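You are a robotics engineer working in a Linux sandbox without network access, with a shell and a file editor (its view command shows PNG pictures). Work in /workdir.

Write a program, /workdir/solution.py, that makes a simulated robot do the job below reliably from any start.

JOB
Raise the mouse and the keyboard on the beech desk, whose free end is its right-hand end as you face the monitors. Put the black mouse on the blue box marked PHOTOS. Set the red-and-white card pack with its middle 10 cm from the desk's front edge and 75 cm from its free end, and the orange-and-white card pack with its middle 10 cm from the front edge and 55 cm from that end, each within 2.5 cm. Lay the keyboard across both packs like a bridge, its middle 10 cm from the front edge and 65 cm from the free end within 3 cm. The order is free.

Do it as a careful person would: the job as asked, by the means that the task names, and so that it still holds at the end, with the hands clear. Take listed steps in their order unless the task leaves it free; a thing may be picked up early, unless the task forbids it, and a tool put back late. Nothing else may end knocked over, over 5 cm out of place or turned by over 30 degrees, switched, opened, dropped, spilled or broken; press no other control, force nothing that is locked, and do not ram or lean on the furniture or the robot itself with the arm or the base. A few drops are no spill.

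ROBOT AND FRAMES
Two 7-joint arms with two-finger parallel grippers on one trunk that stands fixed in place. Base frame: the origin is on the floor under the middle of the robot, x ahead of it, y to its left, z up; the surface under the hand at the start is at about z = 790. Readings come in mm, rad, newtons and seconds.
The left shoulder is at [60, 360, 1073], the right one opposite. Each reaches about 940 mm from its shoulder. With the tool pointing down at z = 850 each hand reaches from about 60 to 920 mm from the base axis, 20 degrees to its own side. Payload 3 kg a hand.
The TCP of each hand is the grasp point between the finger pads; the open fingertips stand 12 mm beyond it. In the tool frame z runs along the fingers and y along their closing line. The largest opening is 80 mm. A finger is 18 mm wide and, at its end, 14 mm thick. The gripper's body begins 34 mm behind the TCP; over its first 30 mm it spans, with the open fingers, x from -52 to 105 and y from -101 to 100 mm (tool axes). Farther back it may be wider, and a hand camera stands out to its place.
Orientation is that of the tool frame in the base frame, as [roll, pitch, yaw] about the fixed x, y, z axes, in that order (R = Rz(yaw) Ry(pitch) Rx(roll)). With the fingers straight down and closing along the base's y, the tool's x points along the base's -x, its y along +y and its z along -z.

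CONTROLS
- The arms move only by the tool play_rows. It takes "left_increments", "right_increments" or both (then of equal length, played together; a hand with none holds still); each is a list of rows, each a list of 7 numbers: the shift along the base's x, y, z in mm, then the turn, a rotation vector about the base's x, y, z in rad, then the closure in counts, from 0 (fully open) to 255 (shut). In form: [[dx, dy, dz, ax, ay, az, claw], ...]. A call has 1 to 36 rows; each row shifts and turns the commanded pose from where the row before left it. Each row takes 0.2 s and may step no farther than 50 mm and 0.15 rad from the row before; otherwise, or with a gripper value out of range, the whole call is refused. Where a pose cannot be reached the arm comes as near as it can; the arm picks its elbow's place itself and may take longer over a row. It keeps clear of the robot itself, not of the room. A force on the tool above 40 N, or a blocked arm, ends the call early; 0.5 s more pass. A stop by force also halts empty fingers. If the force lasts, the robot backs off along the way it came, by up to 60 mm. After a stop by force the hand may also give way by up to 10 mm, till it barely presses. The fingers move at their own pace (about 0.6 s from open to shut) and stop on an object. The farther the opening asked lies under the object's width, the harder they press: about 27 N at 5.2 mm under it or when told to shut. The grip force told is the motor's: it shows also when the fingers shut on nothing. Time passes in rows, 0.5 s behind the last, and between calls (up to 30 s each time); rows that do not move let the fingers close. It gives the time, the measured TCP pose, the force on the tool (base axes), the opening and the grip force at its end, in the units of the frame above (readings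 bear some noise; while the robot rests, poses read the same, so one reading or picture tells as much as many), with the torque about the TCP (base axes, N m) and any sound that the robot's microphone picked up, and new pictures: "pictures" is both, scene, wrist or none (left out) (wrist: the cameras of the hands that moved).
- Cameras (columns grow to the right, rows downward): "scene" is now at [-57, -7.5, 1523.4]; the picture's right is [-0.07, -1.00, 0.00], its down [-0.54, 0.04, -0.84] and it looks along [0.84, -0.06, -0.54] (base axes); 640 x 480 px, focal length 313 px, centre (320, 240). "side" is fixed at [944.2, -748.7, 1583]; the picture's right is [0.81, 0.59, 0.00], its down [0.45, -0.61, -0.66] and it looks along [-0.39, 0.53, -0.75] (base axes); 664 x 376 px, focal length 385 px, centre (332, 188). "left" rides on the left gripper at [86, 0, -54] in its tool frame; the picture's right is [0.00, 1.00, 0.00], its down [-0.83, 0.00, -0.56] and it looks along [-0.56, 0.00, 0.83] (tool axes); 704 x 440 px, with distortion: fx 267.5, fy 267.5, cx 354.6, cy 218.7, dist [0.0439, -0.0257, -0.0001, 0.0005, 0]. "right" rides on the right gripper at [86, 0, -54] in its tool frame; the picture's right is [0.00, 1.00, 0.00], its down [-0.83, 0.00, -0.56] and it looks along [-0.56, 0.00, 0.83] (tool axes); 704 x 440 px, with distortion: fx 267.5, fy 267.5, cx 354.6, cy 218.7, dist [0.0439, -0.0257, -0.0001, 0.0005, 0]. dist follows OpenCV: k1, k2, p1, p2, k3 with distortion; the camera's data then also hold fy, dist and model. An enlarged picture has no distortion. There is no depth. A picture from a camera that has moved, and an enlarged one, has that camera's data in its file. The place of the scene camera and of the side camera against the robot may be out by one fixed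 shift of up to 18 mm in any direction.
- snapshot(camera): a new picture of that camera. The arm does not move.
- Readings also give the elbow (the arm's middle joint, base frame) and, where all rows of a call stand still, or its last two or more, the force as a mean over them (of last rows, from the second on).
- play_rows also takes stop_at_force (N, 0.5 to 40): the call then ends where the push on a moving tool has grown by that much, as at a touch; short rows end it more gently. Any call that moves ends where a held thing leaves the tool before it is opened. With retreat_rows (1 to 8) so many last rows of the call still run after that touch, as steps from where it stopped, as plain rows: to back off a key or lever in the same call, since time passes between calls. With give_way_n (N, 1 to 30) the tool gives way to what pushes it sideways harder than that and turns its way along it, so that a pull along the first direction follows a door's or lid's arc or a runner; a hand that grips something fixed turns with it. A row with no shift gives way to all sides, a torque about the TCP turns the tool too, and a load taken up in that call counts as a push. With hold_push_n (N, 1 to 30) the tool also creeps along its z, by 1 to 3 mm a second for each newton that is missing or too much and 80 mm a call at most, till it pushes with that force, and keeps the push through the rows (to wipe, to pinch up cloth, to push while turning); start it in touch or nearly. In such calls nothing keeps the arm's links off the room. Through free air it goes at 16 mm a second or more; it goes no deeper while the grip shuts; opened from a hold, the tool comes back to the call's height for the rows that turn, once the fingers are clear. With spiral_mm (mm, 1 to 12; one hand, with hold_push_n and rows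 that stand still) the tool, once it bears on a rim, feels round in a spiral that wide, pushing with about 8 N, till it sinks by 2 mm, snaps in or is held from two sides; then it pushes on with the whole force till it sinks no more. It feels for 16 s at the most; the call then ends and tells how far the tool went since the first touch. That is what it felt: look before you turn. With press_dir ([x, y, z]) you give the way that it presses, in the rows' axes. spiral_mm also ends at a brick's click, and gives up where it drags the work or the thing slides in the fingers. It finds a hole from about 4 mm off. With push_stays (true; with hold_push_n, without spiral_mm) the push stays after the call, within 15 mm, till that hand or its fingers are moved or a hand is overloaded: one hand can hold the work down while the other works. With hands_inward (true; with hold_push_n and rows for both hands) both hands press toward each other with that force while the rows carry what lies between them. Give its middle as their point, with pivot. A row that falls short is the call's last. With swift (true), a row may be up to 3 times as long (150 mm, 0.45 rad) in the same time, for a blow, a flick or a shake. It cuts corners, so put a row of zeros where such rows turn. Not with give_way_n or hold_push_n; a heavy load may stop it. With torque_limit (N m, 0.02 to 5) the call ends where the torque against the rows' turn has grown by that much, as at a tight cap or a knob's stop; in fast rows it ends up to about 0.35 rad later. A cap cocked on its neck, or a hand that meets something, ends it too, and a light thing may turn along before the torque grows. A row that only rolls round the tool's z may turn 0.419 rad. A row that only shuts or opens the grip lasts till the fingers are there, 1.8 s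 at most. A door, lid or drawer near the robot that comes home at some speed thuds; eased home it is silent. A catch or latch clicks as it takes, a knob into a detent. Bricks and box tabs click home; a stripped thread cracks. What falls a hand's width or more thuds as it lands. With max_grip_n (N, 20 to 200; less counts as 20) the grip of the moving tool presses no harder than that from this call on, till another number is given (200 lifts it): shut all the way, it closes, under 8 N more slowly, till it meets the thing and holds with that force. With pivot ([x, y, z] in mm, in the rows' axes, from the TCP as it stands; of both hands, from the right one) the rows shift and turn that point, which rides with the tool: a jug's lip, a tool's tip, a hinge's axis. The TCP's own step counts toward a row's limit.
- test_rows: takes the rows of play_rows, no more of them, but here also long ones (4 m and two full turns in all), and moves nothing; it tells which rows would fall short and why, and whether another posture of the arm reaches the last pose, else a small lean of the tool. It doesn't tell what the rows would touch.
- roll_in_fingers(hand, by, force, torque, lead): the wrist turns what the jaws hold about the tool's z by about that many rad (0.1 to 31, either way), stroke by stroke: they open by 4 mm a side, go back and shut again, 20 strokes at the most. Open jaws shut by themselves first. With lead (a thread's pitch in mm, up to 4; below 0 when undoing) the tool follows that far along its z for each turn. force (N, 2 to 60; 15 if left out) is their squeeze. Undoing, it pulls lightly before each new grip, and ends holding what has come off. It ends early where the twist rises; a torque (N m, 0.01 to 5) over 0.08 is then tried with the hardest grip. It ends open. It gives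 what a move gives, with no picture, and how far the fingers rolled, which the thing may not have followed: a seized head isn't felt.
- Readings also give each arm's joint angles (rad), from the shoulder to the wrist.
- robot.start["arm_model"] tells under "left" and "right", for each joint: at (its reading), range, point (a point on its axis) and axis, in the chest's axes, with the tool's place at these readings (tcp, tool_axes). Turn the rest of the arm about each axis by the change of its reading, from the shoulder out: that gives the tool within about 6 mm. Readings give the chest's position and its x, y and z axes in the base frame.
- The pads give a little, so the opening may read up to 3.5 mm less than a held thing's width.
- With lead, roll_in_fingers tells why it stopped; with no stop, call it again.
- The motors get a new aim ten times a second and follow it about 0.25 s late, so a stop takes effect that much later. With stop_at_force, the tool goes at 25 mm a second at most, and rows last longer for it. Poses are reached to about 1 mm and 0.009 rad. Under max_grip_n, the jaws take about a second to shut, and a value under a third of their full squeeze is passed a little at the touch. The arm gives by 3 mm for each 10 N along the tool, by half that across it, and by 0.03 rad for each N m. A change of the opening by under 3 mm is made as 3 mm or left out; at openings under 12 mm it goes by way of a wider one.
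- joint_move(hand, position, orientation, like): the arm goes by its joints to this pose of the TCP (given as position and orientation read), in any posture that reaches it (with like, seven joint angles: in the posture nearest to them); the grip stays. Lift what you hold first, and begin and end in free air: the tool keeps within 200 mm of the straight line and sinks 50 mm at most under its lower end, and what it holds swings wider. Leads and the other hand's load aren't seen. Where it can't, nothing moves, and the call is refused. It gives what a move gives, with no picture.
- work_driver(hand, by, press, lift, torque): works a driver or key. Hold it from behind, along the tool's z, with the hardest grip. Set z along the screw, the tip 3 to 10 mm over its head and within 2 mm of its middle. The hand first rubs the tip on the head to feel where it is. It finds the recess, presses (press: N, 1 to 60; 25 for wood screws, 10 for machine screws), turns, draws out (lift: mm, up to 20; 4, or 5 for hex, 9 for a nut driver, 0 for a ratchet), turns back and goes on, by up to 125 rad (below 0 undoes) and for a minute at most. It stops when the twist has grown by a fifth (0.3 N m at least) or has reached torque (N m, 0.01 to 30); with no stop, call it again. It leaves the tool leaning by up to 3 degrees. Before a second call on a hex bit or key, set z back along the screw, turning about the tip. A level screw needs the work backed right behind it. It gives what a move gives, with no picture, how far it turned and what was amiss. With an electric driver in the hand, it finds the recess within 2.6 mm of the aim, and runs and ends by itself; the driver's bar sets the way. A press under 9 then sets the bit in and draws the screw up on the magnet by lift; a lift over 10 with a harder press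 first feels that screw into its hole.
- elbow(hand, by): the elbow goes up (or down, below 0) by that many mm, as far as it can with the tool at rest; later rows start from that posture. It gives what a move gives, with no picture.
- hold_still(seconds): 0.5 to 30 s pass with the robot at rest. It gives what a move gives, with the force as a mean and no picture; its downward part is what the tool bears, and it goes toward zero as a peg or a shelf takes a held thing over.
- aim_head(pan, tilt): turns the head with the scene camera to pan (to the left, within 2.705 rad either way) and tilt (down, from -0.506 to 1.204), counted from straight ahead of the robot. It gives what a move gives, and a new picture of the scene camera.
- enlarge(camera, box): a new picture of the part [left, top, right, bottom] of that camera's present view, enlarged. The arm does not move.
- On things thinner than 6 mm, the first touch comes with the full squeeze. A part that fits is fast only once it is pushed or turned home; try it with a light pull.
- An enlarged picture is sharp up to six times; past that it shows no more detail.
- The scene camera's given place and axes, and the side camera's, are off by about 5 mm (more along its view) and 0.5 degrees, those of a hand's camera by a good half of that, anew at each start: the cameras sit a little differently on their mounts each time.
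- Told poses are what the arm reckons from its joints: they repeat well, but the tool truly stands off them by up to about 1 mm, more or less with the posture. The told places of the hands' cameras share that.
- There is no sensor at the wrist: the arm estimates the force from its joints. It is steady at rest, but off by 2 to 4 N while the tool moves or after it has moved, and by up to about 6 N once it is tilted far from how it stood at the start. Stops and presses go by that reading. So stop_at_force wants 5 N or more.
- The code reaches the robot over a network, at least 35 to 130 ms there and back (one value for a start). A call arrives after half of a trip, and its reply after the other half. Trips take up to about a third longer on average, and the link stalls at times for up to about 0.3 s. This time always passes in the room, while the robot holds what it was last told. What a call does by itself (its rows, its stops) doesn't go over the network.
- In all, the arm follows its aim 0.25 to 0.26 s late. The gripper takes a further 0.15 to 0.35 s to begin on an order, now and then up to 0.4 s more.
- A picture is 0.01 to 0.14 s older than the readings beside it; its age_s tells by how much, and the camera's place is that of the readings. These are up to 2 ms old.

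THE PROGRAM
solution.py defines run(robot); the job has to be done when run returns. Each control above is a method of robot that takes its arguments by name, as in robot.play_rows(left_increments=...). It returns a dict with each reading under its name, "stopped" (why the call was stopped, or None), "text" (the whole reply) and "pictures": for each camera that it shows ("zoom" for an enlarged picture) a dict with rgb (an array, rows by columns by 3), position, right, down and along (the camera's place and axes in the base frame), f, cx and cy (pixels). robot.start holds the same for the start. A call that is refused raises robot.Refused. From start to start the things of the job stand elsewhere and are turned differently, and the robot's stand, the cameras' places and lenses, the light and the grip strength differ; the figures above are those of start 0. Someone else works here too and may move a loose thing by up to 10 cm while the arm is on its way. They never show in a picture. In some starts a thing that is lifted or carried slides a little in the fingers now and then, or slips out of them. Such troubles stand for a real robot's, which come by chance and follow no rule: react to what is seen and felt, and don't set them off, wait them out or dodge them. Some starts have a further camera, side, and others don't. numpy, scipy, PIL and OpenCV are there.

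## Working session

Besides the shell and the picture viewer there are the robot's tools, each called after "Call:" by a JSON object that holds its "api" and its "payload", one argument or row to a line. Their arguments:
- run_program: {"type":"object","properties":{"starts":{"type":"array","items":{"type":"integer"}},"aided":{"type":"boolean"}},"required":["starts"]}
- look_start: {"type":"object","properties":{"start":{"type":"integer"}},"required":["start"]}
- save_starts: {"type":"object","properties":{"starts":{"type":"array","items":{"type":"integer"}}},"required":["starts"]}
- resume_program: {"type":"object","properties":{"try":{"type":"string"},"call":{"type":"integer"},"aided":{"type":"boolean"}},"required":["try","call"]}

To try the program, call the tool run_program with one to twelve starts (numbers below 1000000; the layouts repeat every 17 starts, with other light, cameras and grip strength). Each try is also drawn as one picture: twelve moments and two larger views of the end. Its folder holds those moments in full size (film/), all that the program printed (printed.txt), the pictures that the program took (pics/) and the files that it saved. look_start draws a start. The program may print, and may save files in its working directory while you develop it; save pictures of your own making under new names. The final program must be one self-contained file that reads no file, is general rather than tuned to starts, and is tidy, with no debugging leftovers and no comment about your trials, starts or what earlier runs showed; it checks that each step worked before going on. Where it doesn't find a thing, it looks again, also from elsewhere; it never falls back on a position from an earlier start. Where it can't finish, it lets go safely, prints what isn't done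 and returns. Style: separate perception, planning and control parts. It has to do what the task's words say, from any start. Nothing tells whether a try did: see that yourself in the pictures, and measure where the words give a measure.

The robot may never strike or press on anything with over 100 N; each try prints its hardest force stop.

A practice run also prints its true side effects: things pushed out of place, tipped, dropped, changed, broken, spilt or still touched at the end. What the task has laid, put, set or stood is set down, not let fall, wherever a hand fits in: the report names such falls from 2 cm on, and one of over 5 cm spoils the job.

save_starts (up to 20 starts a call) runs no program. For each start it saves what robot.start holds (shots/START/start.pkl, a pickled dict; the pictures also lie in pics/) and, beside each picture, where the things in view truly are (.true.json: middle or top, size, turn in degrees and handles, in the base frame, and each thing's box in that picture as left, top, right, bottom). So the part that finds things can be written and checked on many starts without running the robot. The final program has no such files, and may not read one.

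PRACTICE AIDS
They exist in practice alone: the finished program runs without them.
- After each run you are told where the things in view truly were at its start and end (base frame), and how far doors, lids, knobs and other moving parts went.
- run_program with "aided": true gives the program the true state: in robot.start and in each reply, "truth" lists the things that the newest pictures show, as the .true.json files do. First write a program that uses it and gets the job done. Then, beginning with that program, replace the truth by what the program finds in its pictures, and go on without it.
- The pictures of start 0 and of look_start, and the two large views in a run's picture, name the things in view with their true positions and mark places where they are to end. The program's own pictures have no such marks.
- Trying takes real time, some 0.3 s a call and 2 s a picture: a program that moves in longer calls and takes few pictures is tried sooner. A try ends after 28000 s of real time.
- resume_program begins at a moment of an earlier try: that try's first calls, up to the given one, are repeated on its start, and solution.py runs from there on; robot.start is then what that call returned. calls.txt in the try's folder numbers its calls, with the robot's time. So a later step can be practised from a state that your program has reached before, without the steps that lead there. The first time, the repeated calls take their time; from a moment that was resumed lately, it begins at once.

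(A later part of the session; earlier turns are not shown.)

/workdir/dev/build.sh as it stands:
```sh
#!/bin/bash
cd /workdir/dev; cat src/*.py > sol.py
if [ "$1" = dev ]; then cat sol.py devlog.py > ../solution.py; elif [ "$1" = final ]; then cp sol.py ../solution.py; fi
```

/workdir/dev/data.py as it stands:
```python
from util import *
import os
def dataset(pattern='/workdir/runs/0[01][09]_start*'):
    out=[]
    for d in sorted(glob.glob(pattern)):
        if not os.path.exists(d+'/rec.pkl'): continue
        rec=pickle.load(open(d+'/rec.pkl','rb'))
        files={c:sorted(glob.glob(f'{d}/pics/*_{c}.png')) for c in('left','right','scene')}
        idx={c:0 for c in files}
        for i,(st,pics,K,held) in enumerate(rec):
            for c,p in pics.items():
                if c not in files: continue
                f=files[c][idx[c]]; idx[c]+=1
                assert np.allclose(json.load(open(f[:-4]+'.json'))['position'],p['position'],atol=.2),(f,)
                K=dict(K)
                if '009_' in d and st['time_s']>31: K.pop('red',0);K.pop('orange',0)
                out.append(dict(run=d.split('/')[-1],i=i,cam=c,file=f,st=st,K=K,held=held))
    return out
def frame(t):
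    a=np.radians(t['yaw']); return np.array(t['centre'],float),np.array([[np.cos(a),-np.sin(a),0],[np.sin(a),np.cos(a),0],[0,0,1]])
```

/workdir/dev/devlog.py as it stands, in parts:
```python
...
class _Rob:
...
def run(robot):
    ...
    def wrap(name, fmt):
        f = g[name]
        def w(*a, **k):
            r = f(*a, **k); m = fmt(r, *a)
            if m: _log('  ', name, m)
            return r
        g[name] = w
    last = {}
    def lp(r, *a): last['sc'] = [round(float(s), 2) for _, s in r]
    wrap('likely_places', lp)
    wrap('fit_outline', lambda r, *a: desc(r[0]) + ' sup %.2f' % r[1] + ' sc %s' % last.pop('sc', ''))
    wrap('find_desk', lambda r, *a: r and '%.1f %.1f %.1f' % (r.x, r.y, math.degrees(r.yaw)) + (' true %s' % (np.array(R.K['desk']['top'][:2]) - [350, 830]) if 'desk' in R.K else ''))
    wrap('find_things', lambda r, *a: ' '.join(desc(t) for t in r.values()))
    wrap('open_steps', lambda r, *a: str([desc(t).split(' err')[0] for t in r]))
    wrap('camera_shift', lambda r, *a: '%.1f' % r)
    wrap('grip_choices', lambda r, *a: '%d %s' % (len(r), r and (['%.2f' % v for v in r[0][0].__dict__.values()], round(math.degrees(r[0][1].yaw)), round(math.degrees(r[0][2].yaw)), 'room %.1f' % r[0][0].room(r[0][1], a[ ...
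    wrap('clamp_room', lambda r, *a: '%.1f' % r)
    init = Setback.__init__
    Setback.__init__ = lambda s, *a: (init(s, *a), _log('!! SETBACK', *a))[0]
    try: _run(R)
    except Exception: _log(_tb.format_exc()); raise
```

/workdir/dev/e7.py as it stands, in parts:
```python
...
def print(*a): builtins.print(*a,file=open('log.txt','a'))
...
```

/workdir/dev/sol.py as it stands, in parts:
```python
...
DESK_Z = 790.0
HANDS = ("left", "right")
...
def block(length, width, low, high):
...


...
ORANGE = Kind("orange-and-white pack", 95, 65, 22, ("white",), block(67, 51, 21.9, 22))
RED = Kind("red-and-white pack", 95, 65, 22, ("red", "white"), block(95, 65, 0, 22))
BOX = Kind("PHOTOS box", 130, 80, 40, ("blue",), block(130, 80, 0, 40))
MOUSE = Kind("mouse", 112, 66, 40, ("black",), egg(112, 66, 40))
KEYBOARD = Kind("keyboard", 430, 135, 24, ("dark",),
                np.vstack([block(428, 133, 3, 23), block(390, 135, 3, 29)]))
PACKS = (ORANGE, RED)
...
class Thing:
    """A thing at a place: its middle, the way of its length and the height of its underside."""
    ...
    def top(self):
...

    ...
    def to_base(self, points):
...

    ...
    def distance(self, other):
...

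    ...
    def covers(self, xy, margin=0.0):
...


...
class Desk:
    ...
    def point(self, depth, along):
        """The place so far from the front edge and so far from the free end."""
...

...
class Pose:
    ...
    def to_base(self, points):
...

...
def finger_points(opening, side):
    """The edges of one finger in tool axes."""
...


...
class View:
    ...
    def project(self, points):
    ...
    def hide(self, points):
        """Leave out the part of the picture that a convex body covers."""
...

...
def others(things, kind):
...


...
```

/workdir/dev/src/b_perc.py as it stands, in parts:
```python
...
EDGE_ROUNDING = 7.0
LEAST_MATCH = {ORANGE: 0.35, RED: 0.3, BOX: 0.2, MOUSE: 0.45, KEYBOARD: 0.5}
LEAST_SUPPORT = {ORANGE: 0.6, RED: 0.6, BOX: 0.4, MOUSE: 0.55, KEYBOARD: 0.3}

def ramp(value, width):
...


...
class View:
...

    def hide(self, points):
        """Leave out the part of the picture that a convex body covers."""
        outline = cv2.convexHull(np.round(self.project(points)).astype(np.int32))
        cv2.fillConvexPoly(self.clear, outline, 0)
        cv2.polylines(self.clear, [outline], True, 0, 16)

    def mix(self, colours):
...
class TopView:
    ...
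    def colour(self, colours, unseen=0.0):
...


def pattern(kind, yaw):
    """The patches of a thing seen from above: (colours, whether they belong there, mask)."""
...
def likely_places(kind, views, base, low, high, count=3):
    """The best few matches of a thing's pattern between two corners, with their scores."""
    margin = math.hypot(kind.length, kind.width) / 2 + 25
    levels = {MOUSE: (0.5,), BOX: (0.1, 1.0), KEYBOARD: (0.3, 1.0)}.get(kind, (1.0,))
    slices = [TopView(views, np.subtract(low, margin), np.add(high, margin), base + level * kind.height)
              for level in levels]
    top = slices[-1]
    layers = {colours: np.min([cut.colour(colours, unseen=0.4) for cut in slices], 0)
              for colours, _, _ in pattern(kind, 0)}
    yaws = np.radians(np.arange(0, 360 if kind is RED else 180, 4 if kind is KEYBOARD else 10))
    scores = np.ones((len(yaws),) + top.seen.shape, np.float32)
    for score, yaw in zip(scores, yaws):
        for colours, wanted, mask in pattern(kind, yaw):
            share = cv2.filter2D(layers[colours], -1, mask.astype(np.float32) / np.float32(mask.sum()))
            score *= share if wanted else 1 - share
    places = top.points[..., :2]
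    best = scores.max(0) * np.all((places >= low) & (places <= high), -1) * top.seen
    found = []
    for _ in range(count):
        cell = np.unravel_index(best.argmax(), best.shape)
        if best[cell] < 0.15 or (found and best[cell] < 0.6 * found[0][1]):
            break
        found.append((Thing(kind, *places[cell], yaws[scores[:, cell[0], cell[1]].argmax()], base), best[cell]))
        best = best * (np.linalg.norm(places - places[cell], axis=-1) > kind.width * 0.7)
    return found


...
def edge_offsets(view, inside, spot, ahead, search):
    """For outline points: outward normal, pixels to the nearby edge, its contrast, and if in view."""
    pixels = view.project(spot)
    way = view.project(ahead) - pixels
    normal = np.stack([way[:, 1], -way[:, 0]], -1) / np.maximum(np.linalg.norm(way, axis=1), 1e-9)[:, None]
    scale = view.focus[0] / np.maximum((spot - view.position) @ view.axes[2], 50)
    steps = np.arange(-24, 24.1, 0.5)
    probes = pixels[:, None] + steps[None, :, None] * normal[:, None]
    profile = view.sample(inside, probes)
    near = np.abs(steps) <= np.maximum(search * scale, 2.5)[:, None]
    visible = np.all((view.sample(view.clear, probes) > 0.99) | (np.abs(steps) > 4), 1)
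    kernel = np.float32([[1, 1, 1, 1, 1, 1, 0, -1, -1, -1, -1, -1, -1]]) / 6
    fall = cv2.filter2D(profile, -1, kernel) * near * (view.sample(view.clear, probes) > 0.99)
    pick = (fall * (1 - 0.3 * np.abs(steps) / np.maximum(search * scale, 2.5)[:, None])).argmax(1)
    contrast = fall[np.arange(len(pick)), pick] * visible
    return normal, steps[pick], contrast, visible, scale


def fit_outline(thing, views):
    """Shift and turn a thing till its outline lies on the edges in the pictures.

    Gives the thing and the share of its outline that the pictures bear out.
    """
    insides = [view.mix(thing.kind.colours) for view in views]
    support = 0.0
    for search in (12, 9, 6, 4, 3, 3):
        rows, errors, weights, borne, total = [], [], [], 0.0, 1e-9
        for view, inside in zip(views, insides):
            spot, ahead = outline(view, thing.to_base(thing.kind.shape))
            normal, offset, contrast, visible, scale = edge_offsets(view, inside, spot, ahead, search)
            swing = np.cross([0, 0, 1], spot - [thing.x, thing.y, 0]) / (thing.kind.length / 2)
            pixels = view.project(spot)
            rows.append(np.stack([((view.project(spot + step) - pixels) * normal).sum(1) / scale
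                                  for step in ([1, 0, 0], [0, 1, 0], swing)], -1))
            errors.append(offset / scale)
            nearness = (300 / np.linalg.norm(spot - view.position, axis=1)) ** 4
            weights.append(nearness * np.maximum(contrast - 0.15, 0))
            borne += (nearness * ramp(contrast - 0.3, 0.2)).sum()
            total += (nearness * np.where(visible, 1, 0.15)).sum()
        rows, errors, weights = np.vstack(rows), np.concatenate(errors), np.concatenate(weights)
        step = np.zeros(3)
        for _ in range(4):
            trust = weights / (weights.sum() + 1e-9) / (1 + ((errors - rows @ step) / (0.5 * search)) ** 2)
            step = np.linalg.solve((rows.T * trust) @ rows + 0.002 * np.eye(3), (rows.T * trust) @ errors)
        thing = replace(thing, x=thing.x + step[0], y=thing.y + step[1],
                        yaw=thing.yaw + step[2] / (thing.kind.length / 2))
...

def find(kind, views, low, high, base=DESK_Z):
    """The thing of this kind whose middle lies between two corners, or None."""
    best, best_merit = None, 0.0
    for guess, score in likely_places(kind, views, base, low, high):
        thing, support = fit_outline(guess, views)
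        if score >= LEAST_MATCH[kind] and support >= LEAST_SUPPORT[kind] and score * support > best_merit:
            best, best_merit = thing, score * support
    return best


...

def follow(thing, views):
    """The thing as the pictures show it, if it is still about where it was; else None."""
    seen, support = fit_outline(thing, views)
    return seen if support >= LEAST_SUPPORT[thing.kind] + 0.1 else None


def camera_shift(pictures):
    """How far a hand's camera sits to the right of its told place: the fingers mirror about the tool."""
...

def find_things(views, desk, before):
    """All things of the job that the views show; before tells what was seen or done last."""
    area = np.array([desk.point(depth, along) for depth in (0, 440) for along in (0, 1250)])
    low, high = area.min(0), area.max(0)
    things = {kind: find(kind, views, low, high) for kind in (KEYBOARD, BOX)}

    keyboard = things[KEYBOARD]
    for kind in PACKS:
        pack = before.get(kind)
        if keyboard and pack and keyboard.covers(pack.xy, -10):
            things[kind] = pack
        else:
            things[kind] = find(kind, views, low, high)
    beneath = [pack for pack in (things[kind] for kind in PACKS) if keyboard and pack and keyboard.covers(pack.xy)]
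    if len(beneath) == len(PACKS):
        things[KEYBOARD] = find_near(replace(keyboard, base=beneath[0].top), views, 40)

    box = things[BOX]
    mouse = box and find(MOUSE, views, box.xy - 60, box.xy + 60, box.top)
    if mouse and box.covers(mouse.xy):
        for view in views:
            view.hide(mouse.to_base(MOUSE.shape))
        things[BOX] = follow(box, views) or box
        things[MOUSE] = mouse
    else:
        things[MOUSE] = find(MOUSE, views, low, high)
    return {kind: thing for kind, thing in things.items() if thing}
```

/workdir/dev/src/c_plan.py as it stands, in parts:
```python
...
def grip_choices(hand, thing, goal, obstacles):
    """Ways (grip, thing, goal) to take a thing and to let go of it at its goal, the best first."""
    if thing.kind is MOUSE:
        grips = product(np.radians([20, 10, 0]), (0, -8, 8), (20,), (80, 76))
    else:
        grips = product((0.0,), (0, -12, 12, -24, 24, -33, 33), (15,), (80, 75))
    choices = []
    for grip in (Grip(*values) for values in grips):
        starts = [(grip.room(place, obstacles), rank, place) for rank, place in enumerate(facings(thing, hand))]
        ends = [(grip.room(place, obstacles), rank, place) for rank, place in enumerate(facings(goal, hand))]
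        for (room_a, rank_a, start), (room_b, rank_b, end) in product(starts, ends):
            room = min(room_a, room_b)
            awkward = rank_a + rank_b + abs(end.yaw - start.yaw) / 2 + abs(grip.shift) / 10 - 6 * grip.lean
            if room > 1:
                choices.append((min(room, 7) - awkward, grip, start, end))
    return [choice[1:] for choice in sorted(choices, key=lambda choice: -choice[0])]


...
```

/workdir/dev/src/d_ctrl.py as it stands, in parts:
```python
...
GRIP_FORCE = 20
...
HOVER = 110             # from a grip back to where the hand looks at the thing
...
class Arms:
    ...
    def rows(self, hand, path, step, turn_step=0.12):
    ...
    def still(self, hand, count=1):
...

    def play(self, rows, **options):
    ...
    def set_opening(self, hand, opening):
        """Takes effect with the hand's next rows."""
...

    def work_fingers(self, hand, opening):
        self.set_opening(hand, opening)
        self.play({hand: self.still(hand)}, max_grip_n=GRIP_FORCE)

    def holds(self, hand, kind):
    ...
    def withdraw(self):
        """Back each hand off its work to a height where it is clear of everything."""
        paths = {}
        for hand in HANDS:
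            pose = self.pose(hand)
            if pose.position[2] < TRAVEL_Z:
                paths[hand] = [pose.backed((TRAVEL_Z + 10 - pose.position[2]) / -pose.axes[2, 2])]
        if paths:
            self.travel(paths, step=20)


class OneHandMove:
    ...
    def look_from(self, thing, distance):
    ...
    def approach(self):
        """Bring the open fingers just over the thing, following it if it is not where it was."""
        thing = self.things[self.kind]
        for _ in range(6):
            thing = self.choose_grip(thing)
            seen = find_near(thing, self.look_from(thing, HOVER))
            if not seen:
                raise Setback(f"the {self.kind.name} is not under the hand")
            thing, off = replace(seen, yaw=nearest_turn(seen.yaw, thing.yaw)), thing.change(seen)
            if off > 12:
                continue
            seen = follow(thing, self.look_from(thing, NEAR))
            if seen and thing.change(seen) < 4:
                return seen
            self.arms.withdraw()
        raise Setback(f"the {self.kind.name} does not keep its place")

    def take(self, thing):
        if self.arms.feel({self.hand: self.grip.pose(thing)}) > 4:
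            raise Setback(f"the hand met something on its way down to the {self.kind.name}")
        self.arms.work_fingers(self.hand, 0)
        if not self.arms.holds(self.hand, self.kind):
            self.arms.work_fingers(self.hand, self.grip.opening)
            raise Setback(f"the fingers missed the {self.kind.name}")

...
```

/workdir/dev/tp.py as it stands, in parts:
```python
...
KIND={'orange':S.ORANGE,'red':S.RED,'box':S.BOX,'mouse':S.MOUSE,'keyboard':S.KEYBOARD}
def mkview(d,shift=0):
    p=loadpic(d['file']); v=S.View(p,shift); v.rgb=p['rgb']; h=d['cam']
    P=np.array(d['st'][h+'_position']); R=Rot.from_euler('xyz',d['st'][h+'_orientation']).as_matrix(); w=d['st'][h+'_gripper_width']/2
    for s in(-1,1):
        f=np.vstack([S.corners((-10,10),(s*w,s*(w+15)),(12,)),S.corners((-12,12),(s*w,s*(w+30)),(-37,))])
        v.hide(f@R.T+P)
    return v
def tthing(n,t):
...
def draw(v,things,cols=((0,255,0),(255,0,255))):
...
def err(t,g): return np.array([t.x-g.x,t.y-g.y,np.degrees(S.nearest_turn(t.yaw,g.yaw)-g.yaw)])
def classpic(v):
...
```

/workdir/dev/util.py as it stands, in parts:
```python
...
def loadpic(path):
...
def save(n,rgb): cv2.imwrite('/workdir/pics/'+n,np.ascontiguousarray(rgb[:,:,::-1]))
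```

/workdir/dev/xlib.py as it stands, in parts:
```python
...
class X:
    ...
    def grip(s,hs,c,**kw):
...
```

View /workdir/runs/011_start1/film.png

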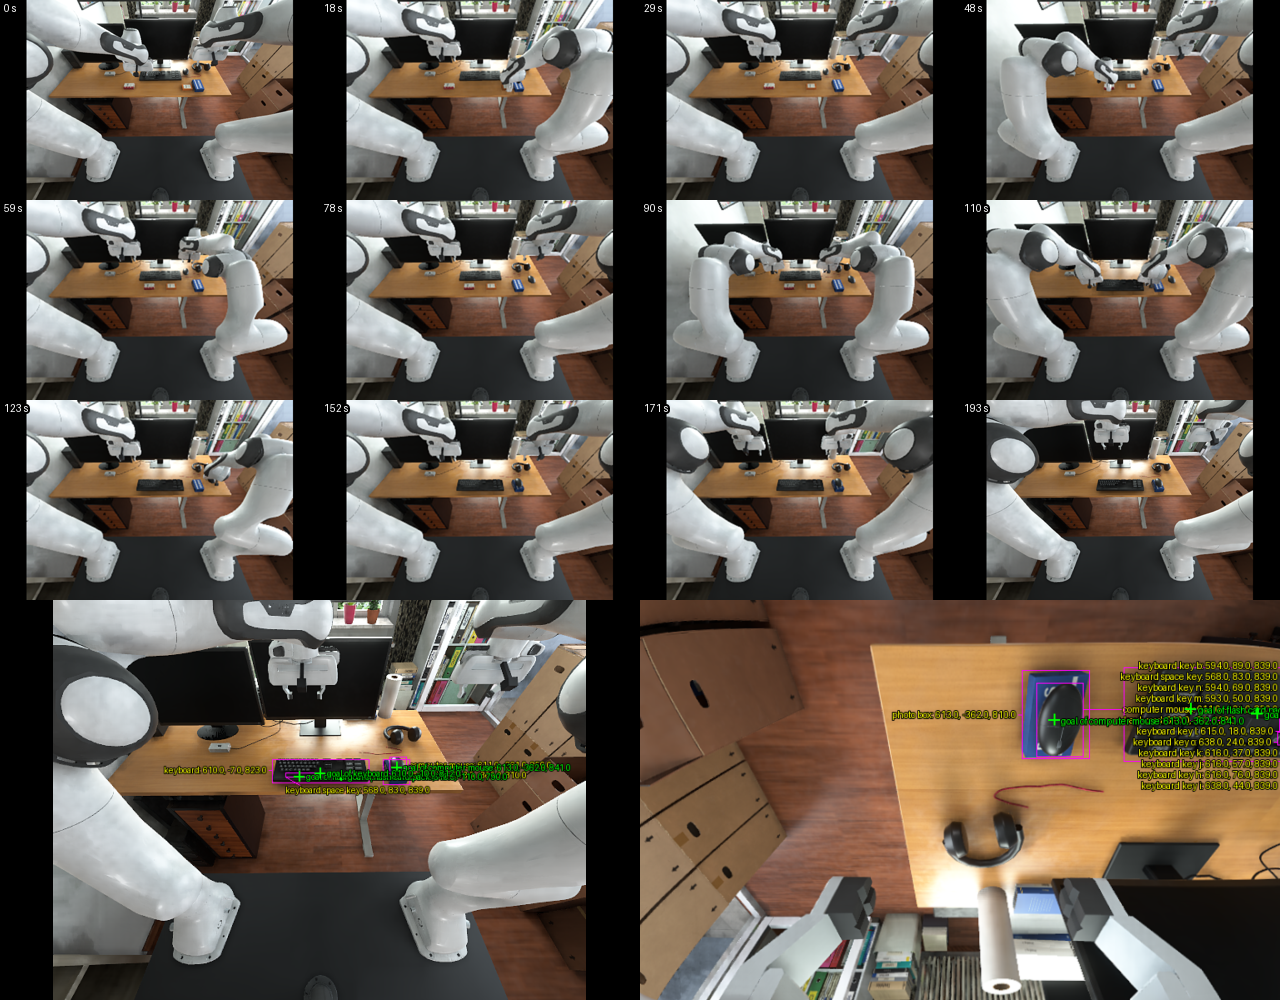

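```bash
cd /workdir/dev; python3 - <<'E'
p='src/b_perc.py'; s=open(p).read()
old=s[s.index("    layers = {colours: np.min("):s.index("    places = top.points")]
new='''    layers = [np.mean([cut.colour(colours, unseen=0.0) for cut in slices], 0) if wanted else
              1 - np.min([cut.colour(colours, unseen=0.4) for cut in slices], 0)
              for colours, wanted, _ in pattern(kind, 0)]
    yaws = np.radians(np.arange(0, 360 if kind is RED else 180, 4 if kind is KEYBOARD else 10))
    scores = np.ones((len(yaws),) + top.seen.shape, np.float32)
    for score, yaw in zip(scores, yaws):
        for layer, (_, _, mask) in zip(layers, pattern(kind, yaw)):
            score *= cv2.filter2D(layer, -1, mask.astype(np.float32) / np.float32(mask.sum()))
'''
s=s.replace(old,new).replace("best[cell] < 0.15 or","best[cell] < 0.1 or")
s=s.replace('''    contrast = fall[np.arange(len(pick)), pick] * visible
''','''    contrast = fall[np.arange(len(pick)), pick] * visible
''')
s=s.replace("borne += (nearness * ramp(contrast - 0.3, 0.2)).sum()","borne += (nearness * ramp(contrast - 0.3, 0.2) * ramp(3.5 - np.abs(offset / scale), 2)).sum()")
s=s.replace("for search in (12, 9, 6, 4, 3, 3):","for search in (12, 9, 6, 5, 5, 5):")
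open(p,'w').write(s)
p='src/c_plan.py'; s=open(p).read()
s=s.replace("(0, -8, 8), (20,), (80, 76))","(0, -8, 8), (21, 24), (80, 75))").replace("- 6 * grip.lean","- 10 * grip.lean")
open(p,'w').write(s)
p='src/d_ctrl.py'; s=open(p).read()
s=s.replace('''    def work_fingers(self, hand, opening):
        self.set_opening(hand, opening)
        self.play({hand: self.still(hand)}, max_grip_n=GRIP_FORCE)
''','''    def work_fingers(self, hands, opening):
        for hand in hands:
            self.set_opening(hand, opening)
        self.play({hand: self.still(hand) for hand in hands}, max_grip_n=GRIP_FORCE)
''').replace("work_fingers(self.hand,","work_fingers([self.hand],")
s=s.replace('''        for hand in HANDS:
            self.arms.set_opening(hand, 0)
''','''        self.arms.work_fingers(HANDS, 0)
''')
open(p,'w').write(s)
E
./build.sh dev; cat > t6.py <<'E'
# candidate statistics on survey pictures
from tp import *
import sys
D=dataset(sys.argv[1]); rows={}
for run in sorted({d['run'] for d in D}):
    ds=[d for d in D if d['run']==run and d['cam']!='scene']
    sh={h:S.camera_shift([loadpic(d['file']) for d in ds if d['i']<=1 and d['cam']==h]) for h in('left','right')}
    for i in sorted({d['i'] for d in ds}):
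        dd=[d for d in ds if d['i']==i]; K=dd[0]['K']; st=dd[0]['st']
        if i==0 or len(dd)<2 or st['right_position'][2]<1050: continue
        fx,fy=K['desk']['top'][0]-350,K['desk']['top'][1]-830
        vs=[mkview(d,sh[d['cam']]) for d in dd]
        for n in sys.argv[2:]:
            g=tthing(n,K[n]); up=tthing('mouse',K['mouse']).base>800
            for base in {790,g.base}:
                lo,hi=((fx,fy),(fx+440,fy+1250)) if base==790 else (g.xy-60,g.xy+60)
                hit=False
                for t,sc in S.likely_places(KIND[n],vs,base,np.array(lo),np.array(hi),4):
                    t,su=S.fit_outline(t,vs); ok=t.distance(g)<25
                    if ok and base!=g.base: continue
                    hit|=ok
                    rows.setdefault((n,ok,up if n in('box','mouse') and ok else base>790 and ok),[]).append([sc,su,sc*su,*(err(t,g) if ok else (t.x-fx,t.y-fy,0))])
                if not hit and base==g.base: print('miss',run,i,n)
np.set_printoptions(precision=2,suppress=True,linewidth=170)
for k,v in sorted(rows.items()):
    v=np.array(v)
    if k[1]: print(k,len(v),'min',v.min(0)[:3],'med',np.median(v,0)[:3],'err mean',v.mean(0)[3:],'max',abs(v).max(0)[3:])
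    else: print(k,len(v),'top false',v[np.argsort(-v[:,2])[:3],:5].round(2).tolist())
E
python3 t6.py '/workdir/runs/01[01]_start*' mouse box
```

```text
Traceback (most recent call last):
  File "/workdir/dev/t6.py", line 12, in <module>
    vs=[mkview(d,sh[d['cam']]) for d in dd]
        ~~~~~~^^^^^^^^^^^^^^^^
  File "/workdir/dev/tp.py", line 9, in mkview
    f=np.vstack([S.corners((-10,10),(s*w,s*(w+15)),(12,)),S.corners((-12,12),(s*w,s*(w+30)),(-37,))])
                 ^^^^^^^^^
AttributeError: module 'sol' has no attribute 'corners'
```

```bash
cd /workdir/dev; python3 - <<'E'
s=open('tp.py').read()
i=s.index("    for s in(-1,1):"); j=s.index("    return v")
s=s[:i]+"    for s in(-1,1): v.hide(S.finger_points(2*w,s)@R.T+P)\n"+s[j:]
open('tp.py','w').write(s)
E
python3 t6.py '/workdir/runs/01[01]_start*' mouse box
```

```text
miss 010_start10 30 box
('box', False, False) 33 top false [[0.53, 0.24, 0.13, 140.64, 117.84], [0.44, 0.27, 0.12, 187.24, 9.75], [0.46, 0.17, 0.08, 162.23, 125.76]]
('box', True, False) 18 min [0.67 0.58 0.4 ] med [0.72 0.85 0.63] err mean [0.61 0.81 0.31] max [4.88 3.78 2.78]
('box', True, True) 18 min [0.23 0.14 0.06] med [0.3  0.59 0.18] err mean [2.86 0.39 0.54] max [ 7.77 14.92  2.57]
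('mouse', False, False) 111 top false [[0.78, 0.81, 0.63, 361.06, 225.98], [0.83, 0.76, 0.63, 388.76, 117.56], [0.81, 0.77, 0.62, 366.68, 227.36]]
('mouse', True, False) 18 min [0.74 0.77 0.57] med [0.83 0.81 0.67] err mean [ 1.23  0.24 -0.75] max [4.62 1.74 2.35]
('mouse', True, True) 19 min [0.63 0.71 0.45] med [0.84 0.87 0.73] err mean [0.97 1.12 0.38] max [4.1  2.4  7.42]
```

```bash
cd /workdir/dev; cat > t7.py <<'E'
from tp import *
D=dataset('/workdir/runs/011_start6'); ims=[]
ds=[d for d in D if d['cam']!='scene']
for i in sorted({d['i'] for d in ds}):
    dd=[d for d in ds if d['i']==i]; K=dd[0]['K']; st=dd[0]['st']
    if i<2 or len(dd)<2 or st['right_position'][2]<1050: continue
    fx,fy=K['desk']['top'][0]-350,K['desk']['top'][1]-830
    vs=[mkview(d) for d in dd]; c=[S.fit_outline(t,vs)[0] for t,sc in S.likely_places(S.MOUSE,vs,790,np.array((fx,fy)),np.array((fx+440,fy+1250)),3)]
    v=[v for v,d in zip(vs,dd) if d['cam']=='right'][0]; u=v.project([fx+340,fy+260,810]).astype(int)
    im=draw(v,c,[(0,255,0),(255,0,255),(0,255,255)]); a=np.hstack([x[u[1]-65:u[1]+65,u[0]-110:u[0]+110] for x in(im,classpic(v))]); ims.append(cv2.resize(a,None,fx=2.5,fy=2.5))
save('m.png',np.vstack([ims[0]]+ims[-2:]))
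E
python3 t7.py
```

```text
(no output)
```

View /workdir/pics/m.png

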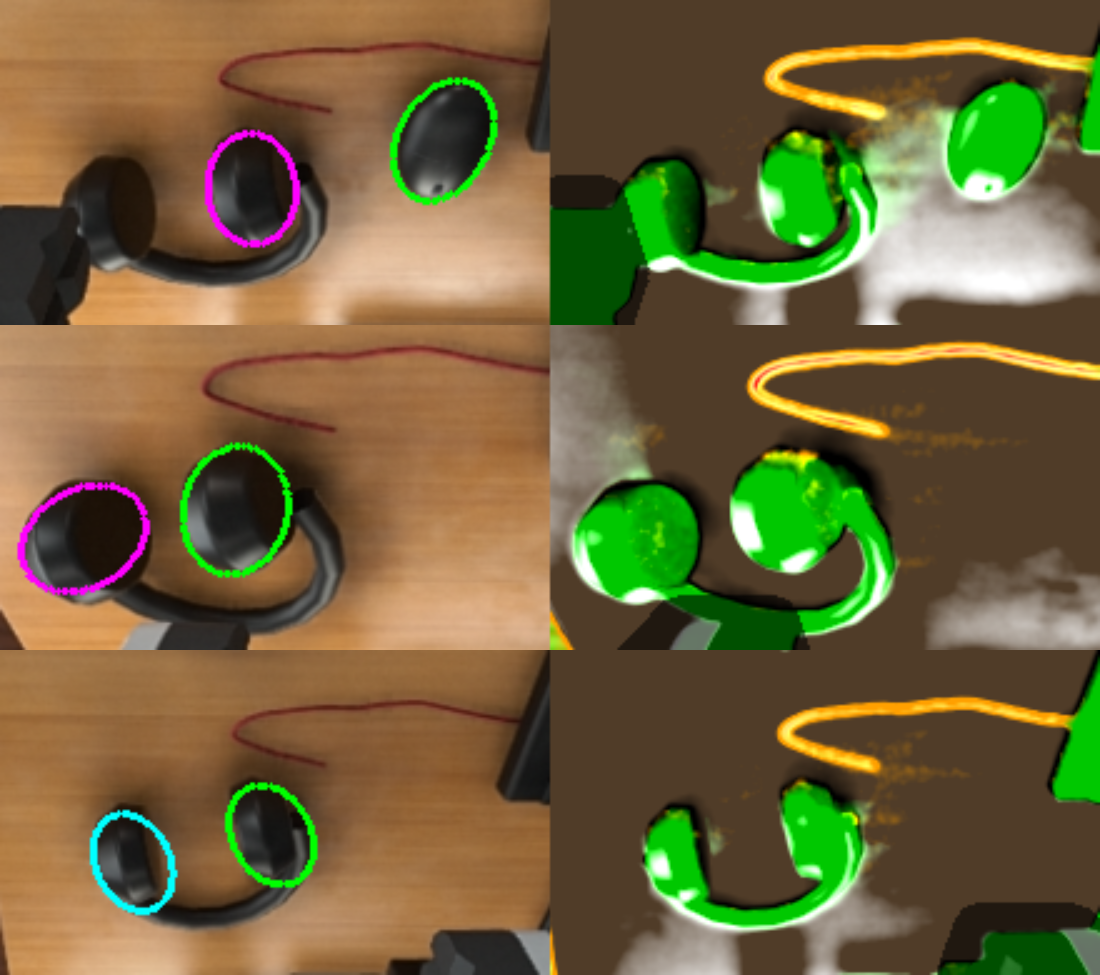

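```bash
cd /workdir/dev; python3 - <<'E'
p='src/b_perc.py'; s=open(p).read()
s=s.replace('''    def hide(self, points):
        """Leave out the part of the picture that a convex body covers."""
        outline = cv2.convexHull(np.round(self.project(points)).astype(np.int32))
        cv2.fillConvexPoly(self.clear, outline, 0)
        cv2.polylines(self.clear, [outline], True, 0, 16)
''','''    def covered_by(self, points, margin):
        """The pixels that a convex body covers, and so many more all round."""
        mask = np.zeros(self.clear.shape, np.uint8)
        rim = np.round(self.project(outline(self, points)[0])).astype(np.int32)
        cv2.fillPoly(mask, [rim], 1)
        cv2.polylines(mask, [rim], True, 1, 2 * margin + 1)
        return mask > 0

    def hide(self, points):
        self.clear[self.covered_by(points, 8)] = 0
''')
i=s.index('def find(kind'); j=s.index('def follow(')
s=s[:i]+'''def loneness(thing, views, known):
    """The share of the dark patch round a thing that is its own: little for a cup of the headphones."""
    view = min(views, key=lambda view: np.linalg.norm(view.position[:2] - thing.xy))
    dark = view.maps["dark"] * view.clear > 0.4
    for other in known:
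        dark &= ~view.covered_by(other.to_base(block(other.kind.length + 24, other.kind.width + 24, 0, 40)), 2)
    body = view.covered_by(thing.to_base(thing.kind.shape), 1)
    labels = cv2.connectedComponents((dark | body).astype(np.uint8))[1]
    return body.sum() / max((labels == labels[body].max(initial=1)).sum(), 1)


def find(kind, views, low, high, base=DESK_Z, known=()):
    """The thing of this kind whose middle lies between two corners, or None."""
    best, best_merit = None, LEAST_MERIT[kind]
    for guess, score in likely_places(kind, views, base, low, high):
        thing, support = fit_outline(guess, views)
        merit = score * support * (max(loneness(thing, views, known), 0.5) if kind is MOUSE else 1)
        if merit > best_merit:
            best, best_merit = thing, merit
    return best


def find_near(thing, views, known=(), reach=130):
    return find(thing.kind, views, thing.xy - reach, thing.xy + reach, thing.base, known)


'''+s[j:]
s=s.replace("LEAST_MATCH = {ORANGE: 0.35, RED: 0.3, BOX: 0.2, MOUSE: 0.45, KEYBOARD: 0.5}\nLEAST_SUPPORT = {ORANGE: 0.6, RED: 0.6, BOX: 0.4, MOUSE: 0.55, KEYBOARD: 0.3}",
 "LEAST_MERIT = {ORANGE: 0.25, RED: 0.2, BOX: 0.1, MOUSE: 0.3, KEYBOARD: 0.2}\nLEAST_SUPPORT = {ORANGE: 0.6, RED: 0.5, BOX: 0.45, MOUSE: 0.55, KEYBOARD: 0.3}")
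s=s.replace("LEAST_SUPPORT[thing.kind] + 0.1","LEAST_SUPPORT[thing.kind]")
i=s.index('def find_things')
s=s[:i]+'''def find_mouse_on(box, views):
    """The box and the mouse on it, if the views show the two about where the box is said to be."""
    mouse = box and find_near(Thing(MOUSE, box.x, box.y, 0, box.top), views, [box], reach=60)
    if not mouse or not box.covers(mouse.xy):
        return None
    for view in views:
        view.hide(mouse.to_base(MOUSE.shape))
    box = follow(box, views)
    return box and {BOX: box, MOUSE: mouse}


def find_things(views, desk, before):
    """All things of the job that the views show; before tells where they were seen or put last."""
    area = np.array([desk.point(depth, along) for depth in (0, 440) for along in (0, 1250)])
    low, high = area.min(0), area.max(0)
    keyboard, box = (find(kind, views, low, high) for kind in (KEYBOARD, BOX))
    things = {KEYBOARD: keyboard, BOX: box}
    for kind in PACKS:
        hidden = keyboard and kind in before and keyboard.covers(before[kind].xy)
        things[kind] = before[kind] if hidden else find(kind, views, low, high)
    if keyboard and all(things[kind] and keyboard.covers(things[kind].xy) for kind in PACKS):
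        things[KEYBOARD] = find_near(replace(keyboard, base=things[RED].top), views, reach=40)
    known = [thing for thing in things.values() if thing]
    things.update(find_mouse_on(before.get(BOX), views) or find_mouse_on(box, views)
                  or {MOUSE: find(MOUSE, views, low, high, known=known)})
    return {kind: thing for kind, thing in things.items() if thing}

'''
open(p,'w').write(s)
p='src/d_ctrl.py'; s=open(p).read()
s=s.replace("find_near(thing, self.look_from(thing, HOVER))","find_near(thing, self.look_from(thing, HOVER), others(self.things, self.kind))")
open(p,'w').write(s)
s=open('t6.py').read()
s=s.replace("ok=t.distance(g)<25","ok=t.distance(g)<25; lo_=S.loneness(t,vs,[tthing(m,K[m]) for m in('keyboard','box')]) if n=='mouse' else 1").replace("[sc,su,sc*su,","[sc,su,lo_,sc*su*max(lo_,.5),").replace("[:3],'med',np.median(v,0)[:3],'err mean',v.mean(0)[3:],'max',abs(v).max(0)[3:]","[:4],'med',np.median(v,0)[:4],'err mean',v.mean(0)[4:],'max',abs(v).max(0)[4:]").replace("-v[:,2])[:3],:5]","-v[:,3])[:3],:6]")
open('t6.py','w').write(s)
s=open('devlog.py').read()
s=s.replace("    wrap('camera_shift'","    wrap('loneness', lambda r, *a: '%.2f' % r)\n    wrap('camera_shift'")
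open('devlog.py','w').write(s)
E
./build.sh dev; python3 t6.py '/workdir/runs/01[01]_start*' mouse keyboard orange red
```

```text
miss 010_start10 30 orange
miss 010_start10 30 red
miss 010_start6 30 orange
miss 010_start6 30 red
miss 010_start8 27 orange
miss 010_start8 27 red
miss 010_start9 27 orange
miss 010_start9 27 red
miss 011_start1 20 orange
miss 011_start1 20 red
miss 011_start1 24 orange
miss 011_start1 24 red
miss 011_start1 25 orange
miss 011_start1 25 red
miss 011_start1 26 orange
miss 011_start1 26 red
miss 011_start1 27 orange
miss 011_start1 27 red
miss 011_start1 28 orange
miss 011_start1 28 red
miss 011_start1 29 orange
miss 011_start1 29 red
miss 011_start1 30 orange
miss 011_start1 30 red
miss 011_start1 31 orange
miss 011_start1 31 red
miss 011_start1 32 orange
miss 011_start1 32 red
miss 011_start1 33 orange
miss 011_start1 33 red
miss 011_start1 34 orange
miss 011_start1 34 red
miss 011_start1 35 orange
miss 011_start1 35 red
('keyboard', False, False) 78 top false [[0.7, 0.53, 1.0, 0.37, 107.94, 735.67], [0.7, 0.52, 1.0, 0.37, 107.88, 735.48], [0.68, 0.53, 1.0, 0.37, 102.37, 731.93]]
('keyboard', True, False) 20 min [0.89 0.61 1.   0.58] med [0.95 0.71 1.   0.67] err mean [-0.36  0.61  0.38] max [3.73 1.9  0.63]
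('keyboard', True, True) 17 min [0.78 0.42 1.   0.4 ] med [0.96 0.51 1.   0.49] err mean [-3.84  0.27  0.25] max [10.66  3.95  1.24]
('mouse', False, False) 109 top false [[0.83, 0.76, 0.87, 0.55, 388.76, 117.56], [0.85, 0.73, 0.88, 0.54, 388.19, 118.22], [0.78, 0.78, 0.89, 0.54, 385.72, 117.11]]
('mouse', True, False) 18 min [0.74 0.77 0.96 0.57] med [0.83 0.81 0.98 0.66] err mean [ 1.23  0.24 -0.75] max [4.62 1.74 2.35]
('mouse', True, True) 19 min [0.63 0.71 0.04 0.22] med [0.84 0.87 1.   0.73] err mean [0.97 1.12 0.38] max [4.1  2.4  7.42]
('orange', False, False) 32 top false [[0.15, 0.38, 1.0, 0.06, 368.93, 11.53], [0.14, 0.37, 1.0, 0.05, 368.29, 9.34], [0.19, 0.28, 1.0, 0.05, 253.32, 6.33]]
('orange', True, False) 20 min [0.64 0.95 1.   0.63] med [0.72 0.98 1.   0.7 ] err mean [-0.37  0.5   0.02] max [3.67 4.42 0.47]
('red', True, False) 20 min [0.56 0.95 1.   0.54] med [0.65 0.98 1.   0.63] err mean [ 0.03 -1.19 -0.09] max [4.03 3.04 0.72]
```

```bash
cd /workdir/dev; python3 - <<'E'
p='src/b_perc.py'; s=open(p).read()
s=s.replace('dark = view.maps["dark"] * view.clear > 0.4','dark = view.maps["dark"] > 0.4')
s=s.replace("        merit = score * support * (max(loneness(thing, views, known), 0.5) if kind is MOUSE else 1)\n","""        merit = score * support
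        if kind is MOUSE and not thing.raised:
            merit *= max(loneness(thing, views, known), 0.5)
""").replace("box.top), views, [box], reach=60)","box.top), views, reach=60)")
open(p,'w').write(s)
E
./build.sh dev; python3 t6.py '/workdir/runs/01[01]_start*' mouse; cat > t8.py <<'E'
from tp import *
D=dataset('/workdir/runs/011_start1'); ims=[]
ds=[d for d in D if d['cam']!='scene']
dd=[d for d in ds if d['i']==20]; vs=[mkview(d) for d in dd]; g=tthing('keyboard',dd[0]['K']['keyboard']); t,s=S.fit_outline(g,vs); print(err(t,g),s)
ims+=[draw(v,[g,t]) for v in vs]
for d in ds:
    w=d['st'][d['cam']+'_gripper_width']
    if 55<w<70 and len(ims)<4:
        n='red' if d['cam']=='left' else 'orange'; g=tthing(n,d['K'][n]); g=S.replace(g,base=d['K'][n]['centre'][2]-11); v=mkview(d); t,s=S.fit_outline(g,[v]); print(n,err(t,g),s)
        v.rgb=(v.rgb*(0.6+0.4*v.clear[...,None])).astype(np.uint8); ims.append(draw(v,[g,t]))
save('m.png',np.vstack([np.hstack(ims[:2]),np.hstack(ims[2:4])]))
E
python3 t8.py
```

```text
('mouse', False, False) 109 top false [[0.66, 0.55, 1.0, 0.36, 206.77, 100.14], [0.52, 0.65, 0.97, 0.33, 388.08, 133.42], [0.83, 0.76, 0.34, 0.32, 388.76, 117.56]]
('mouse', True, False) 18 min [0.74 0.77 0.96 0.57] med [0.83 0.81 0.98 0.66] err mean [ 1.23  0.24 -0.75] max [4.62 1.74 2.35]
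('mouse', True, True) 19 min [0.63 0.71 0.04 0.22] med [0.84 0.87 1.   0.73] err mean [0.97 1.12 0.38] max [4.1  2.4  7.42]
[-4.23106806  0.83709288  0.5486399 ] 0.490218259983868
orange [-2.30230887  6.40452218  0.17618692] 0.8956502999224709
red [-1.05445511 -3.56385828  0.82818122] 0.7097502454437761
```

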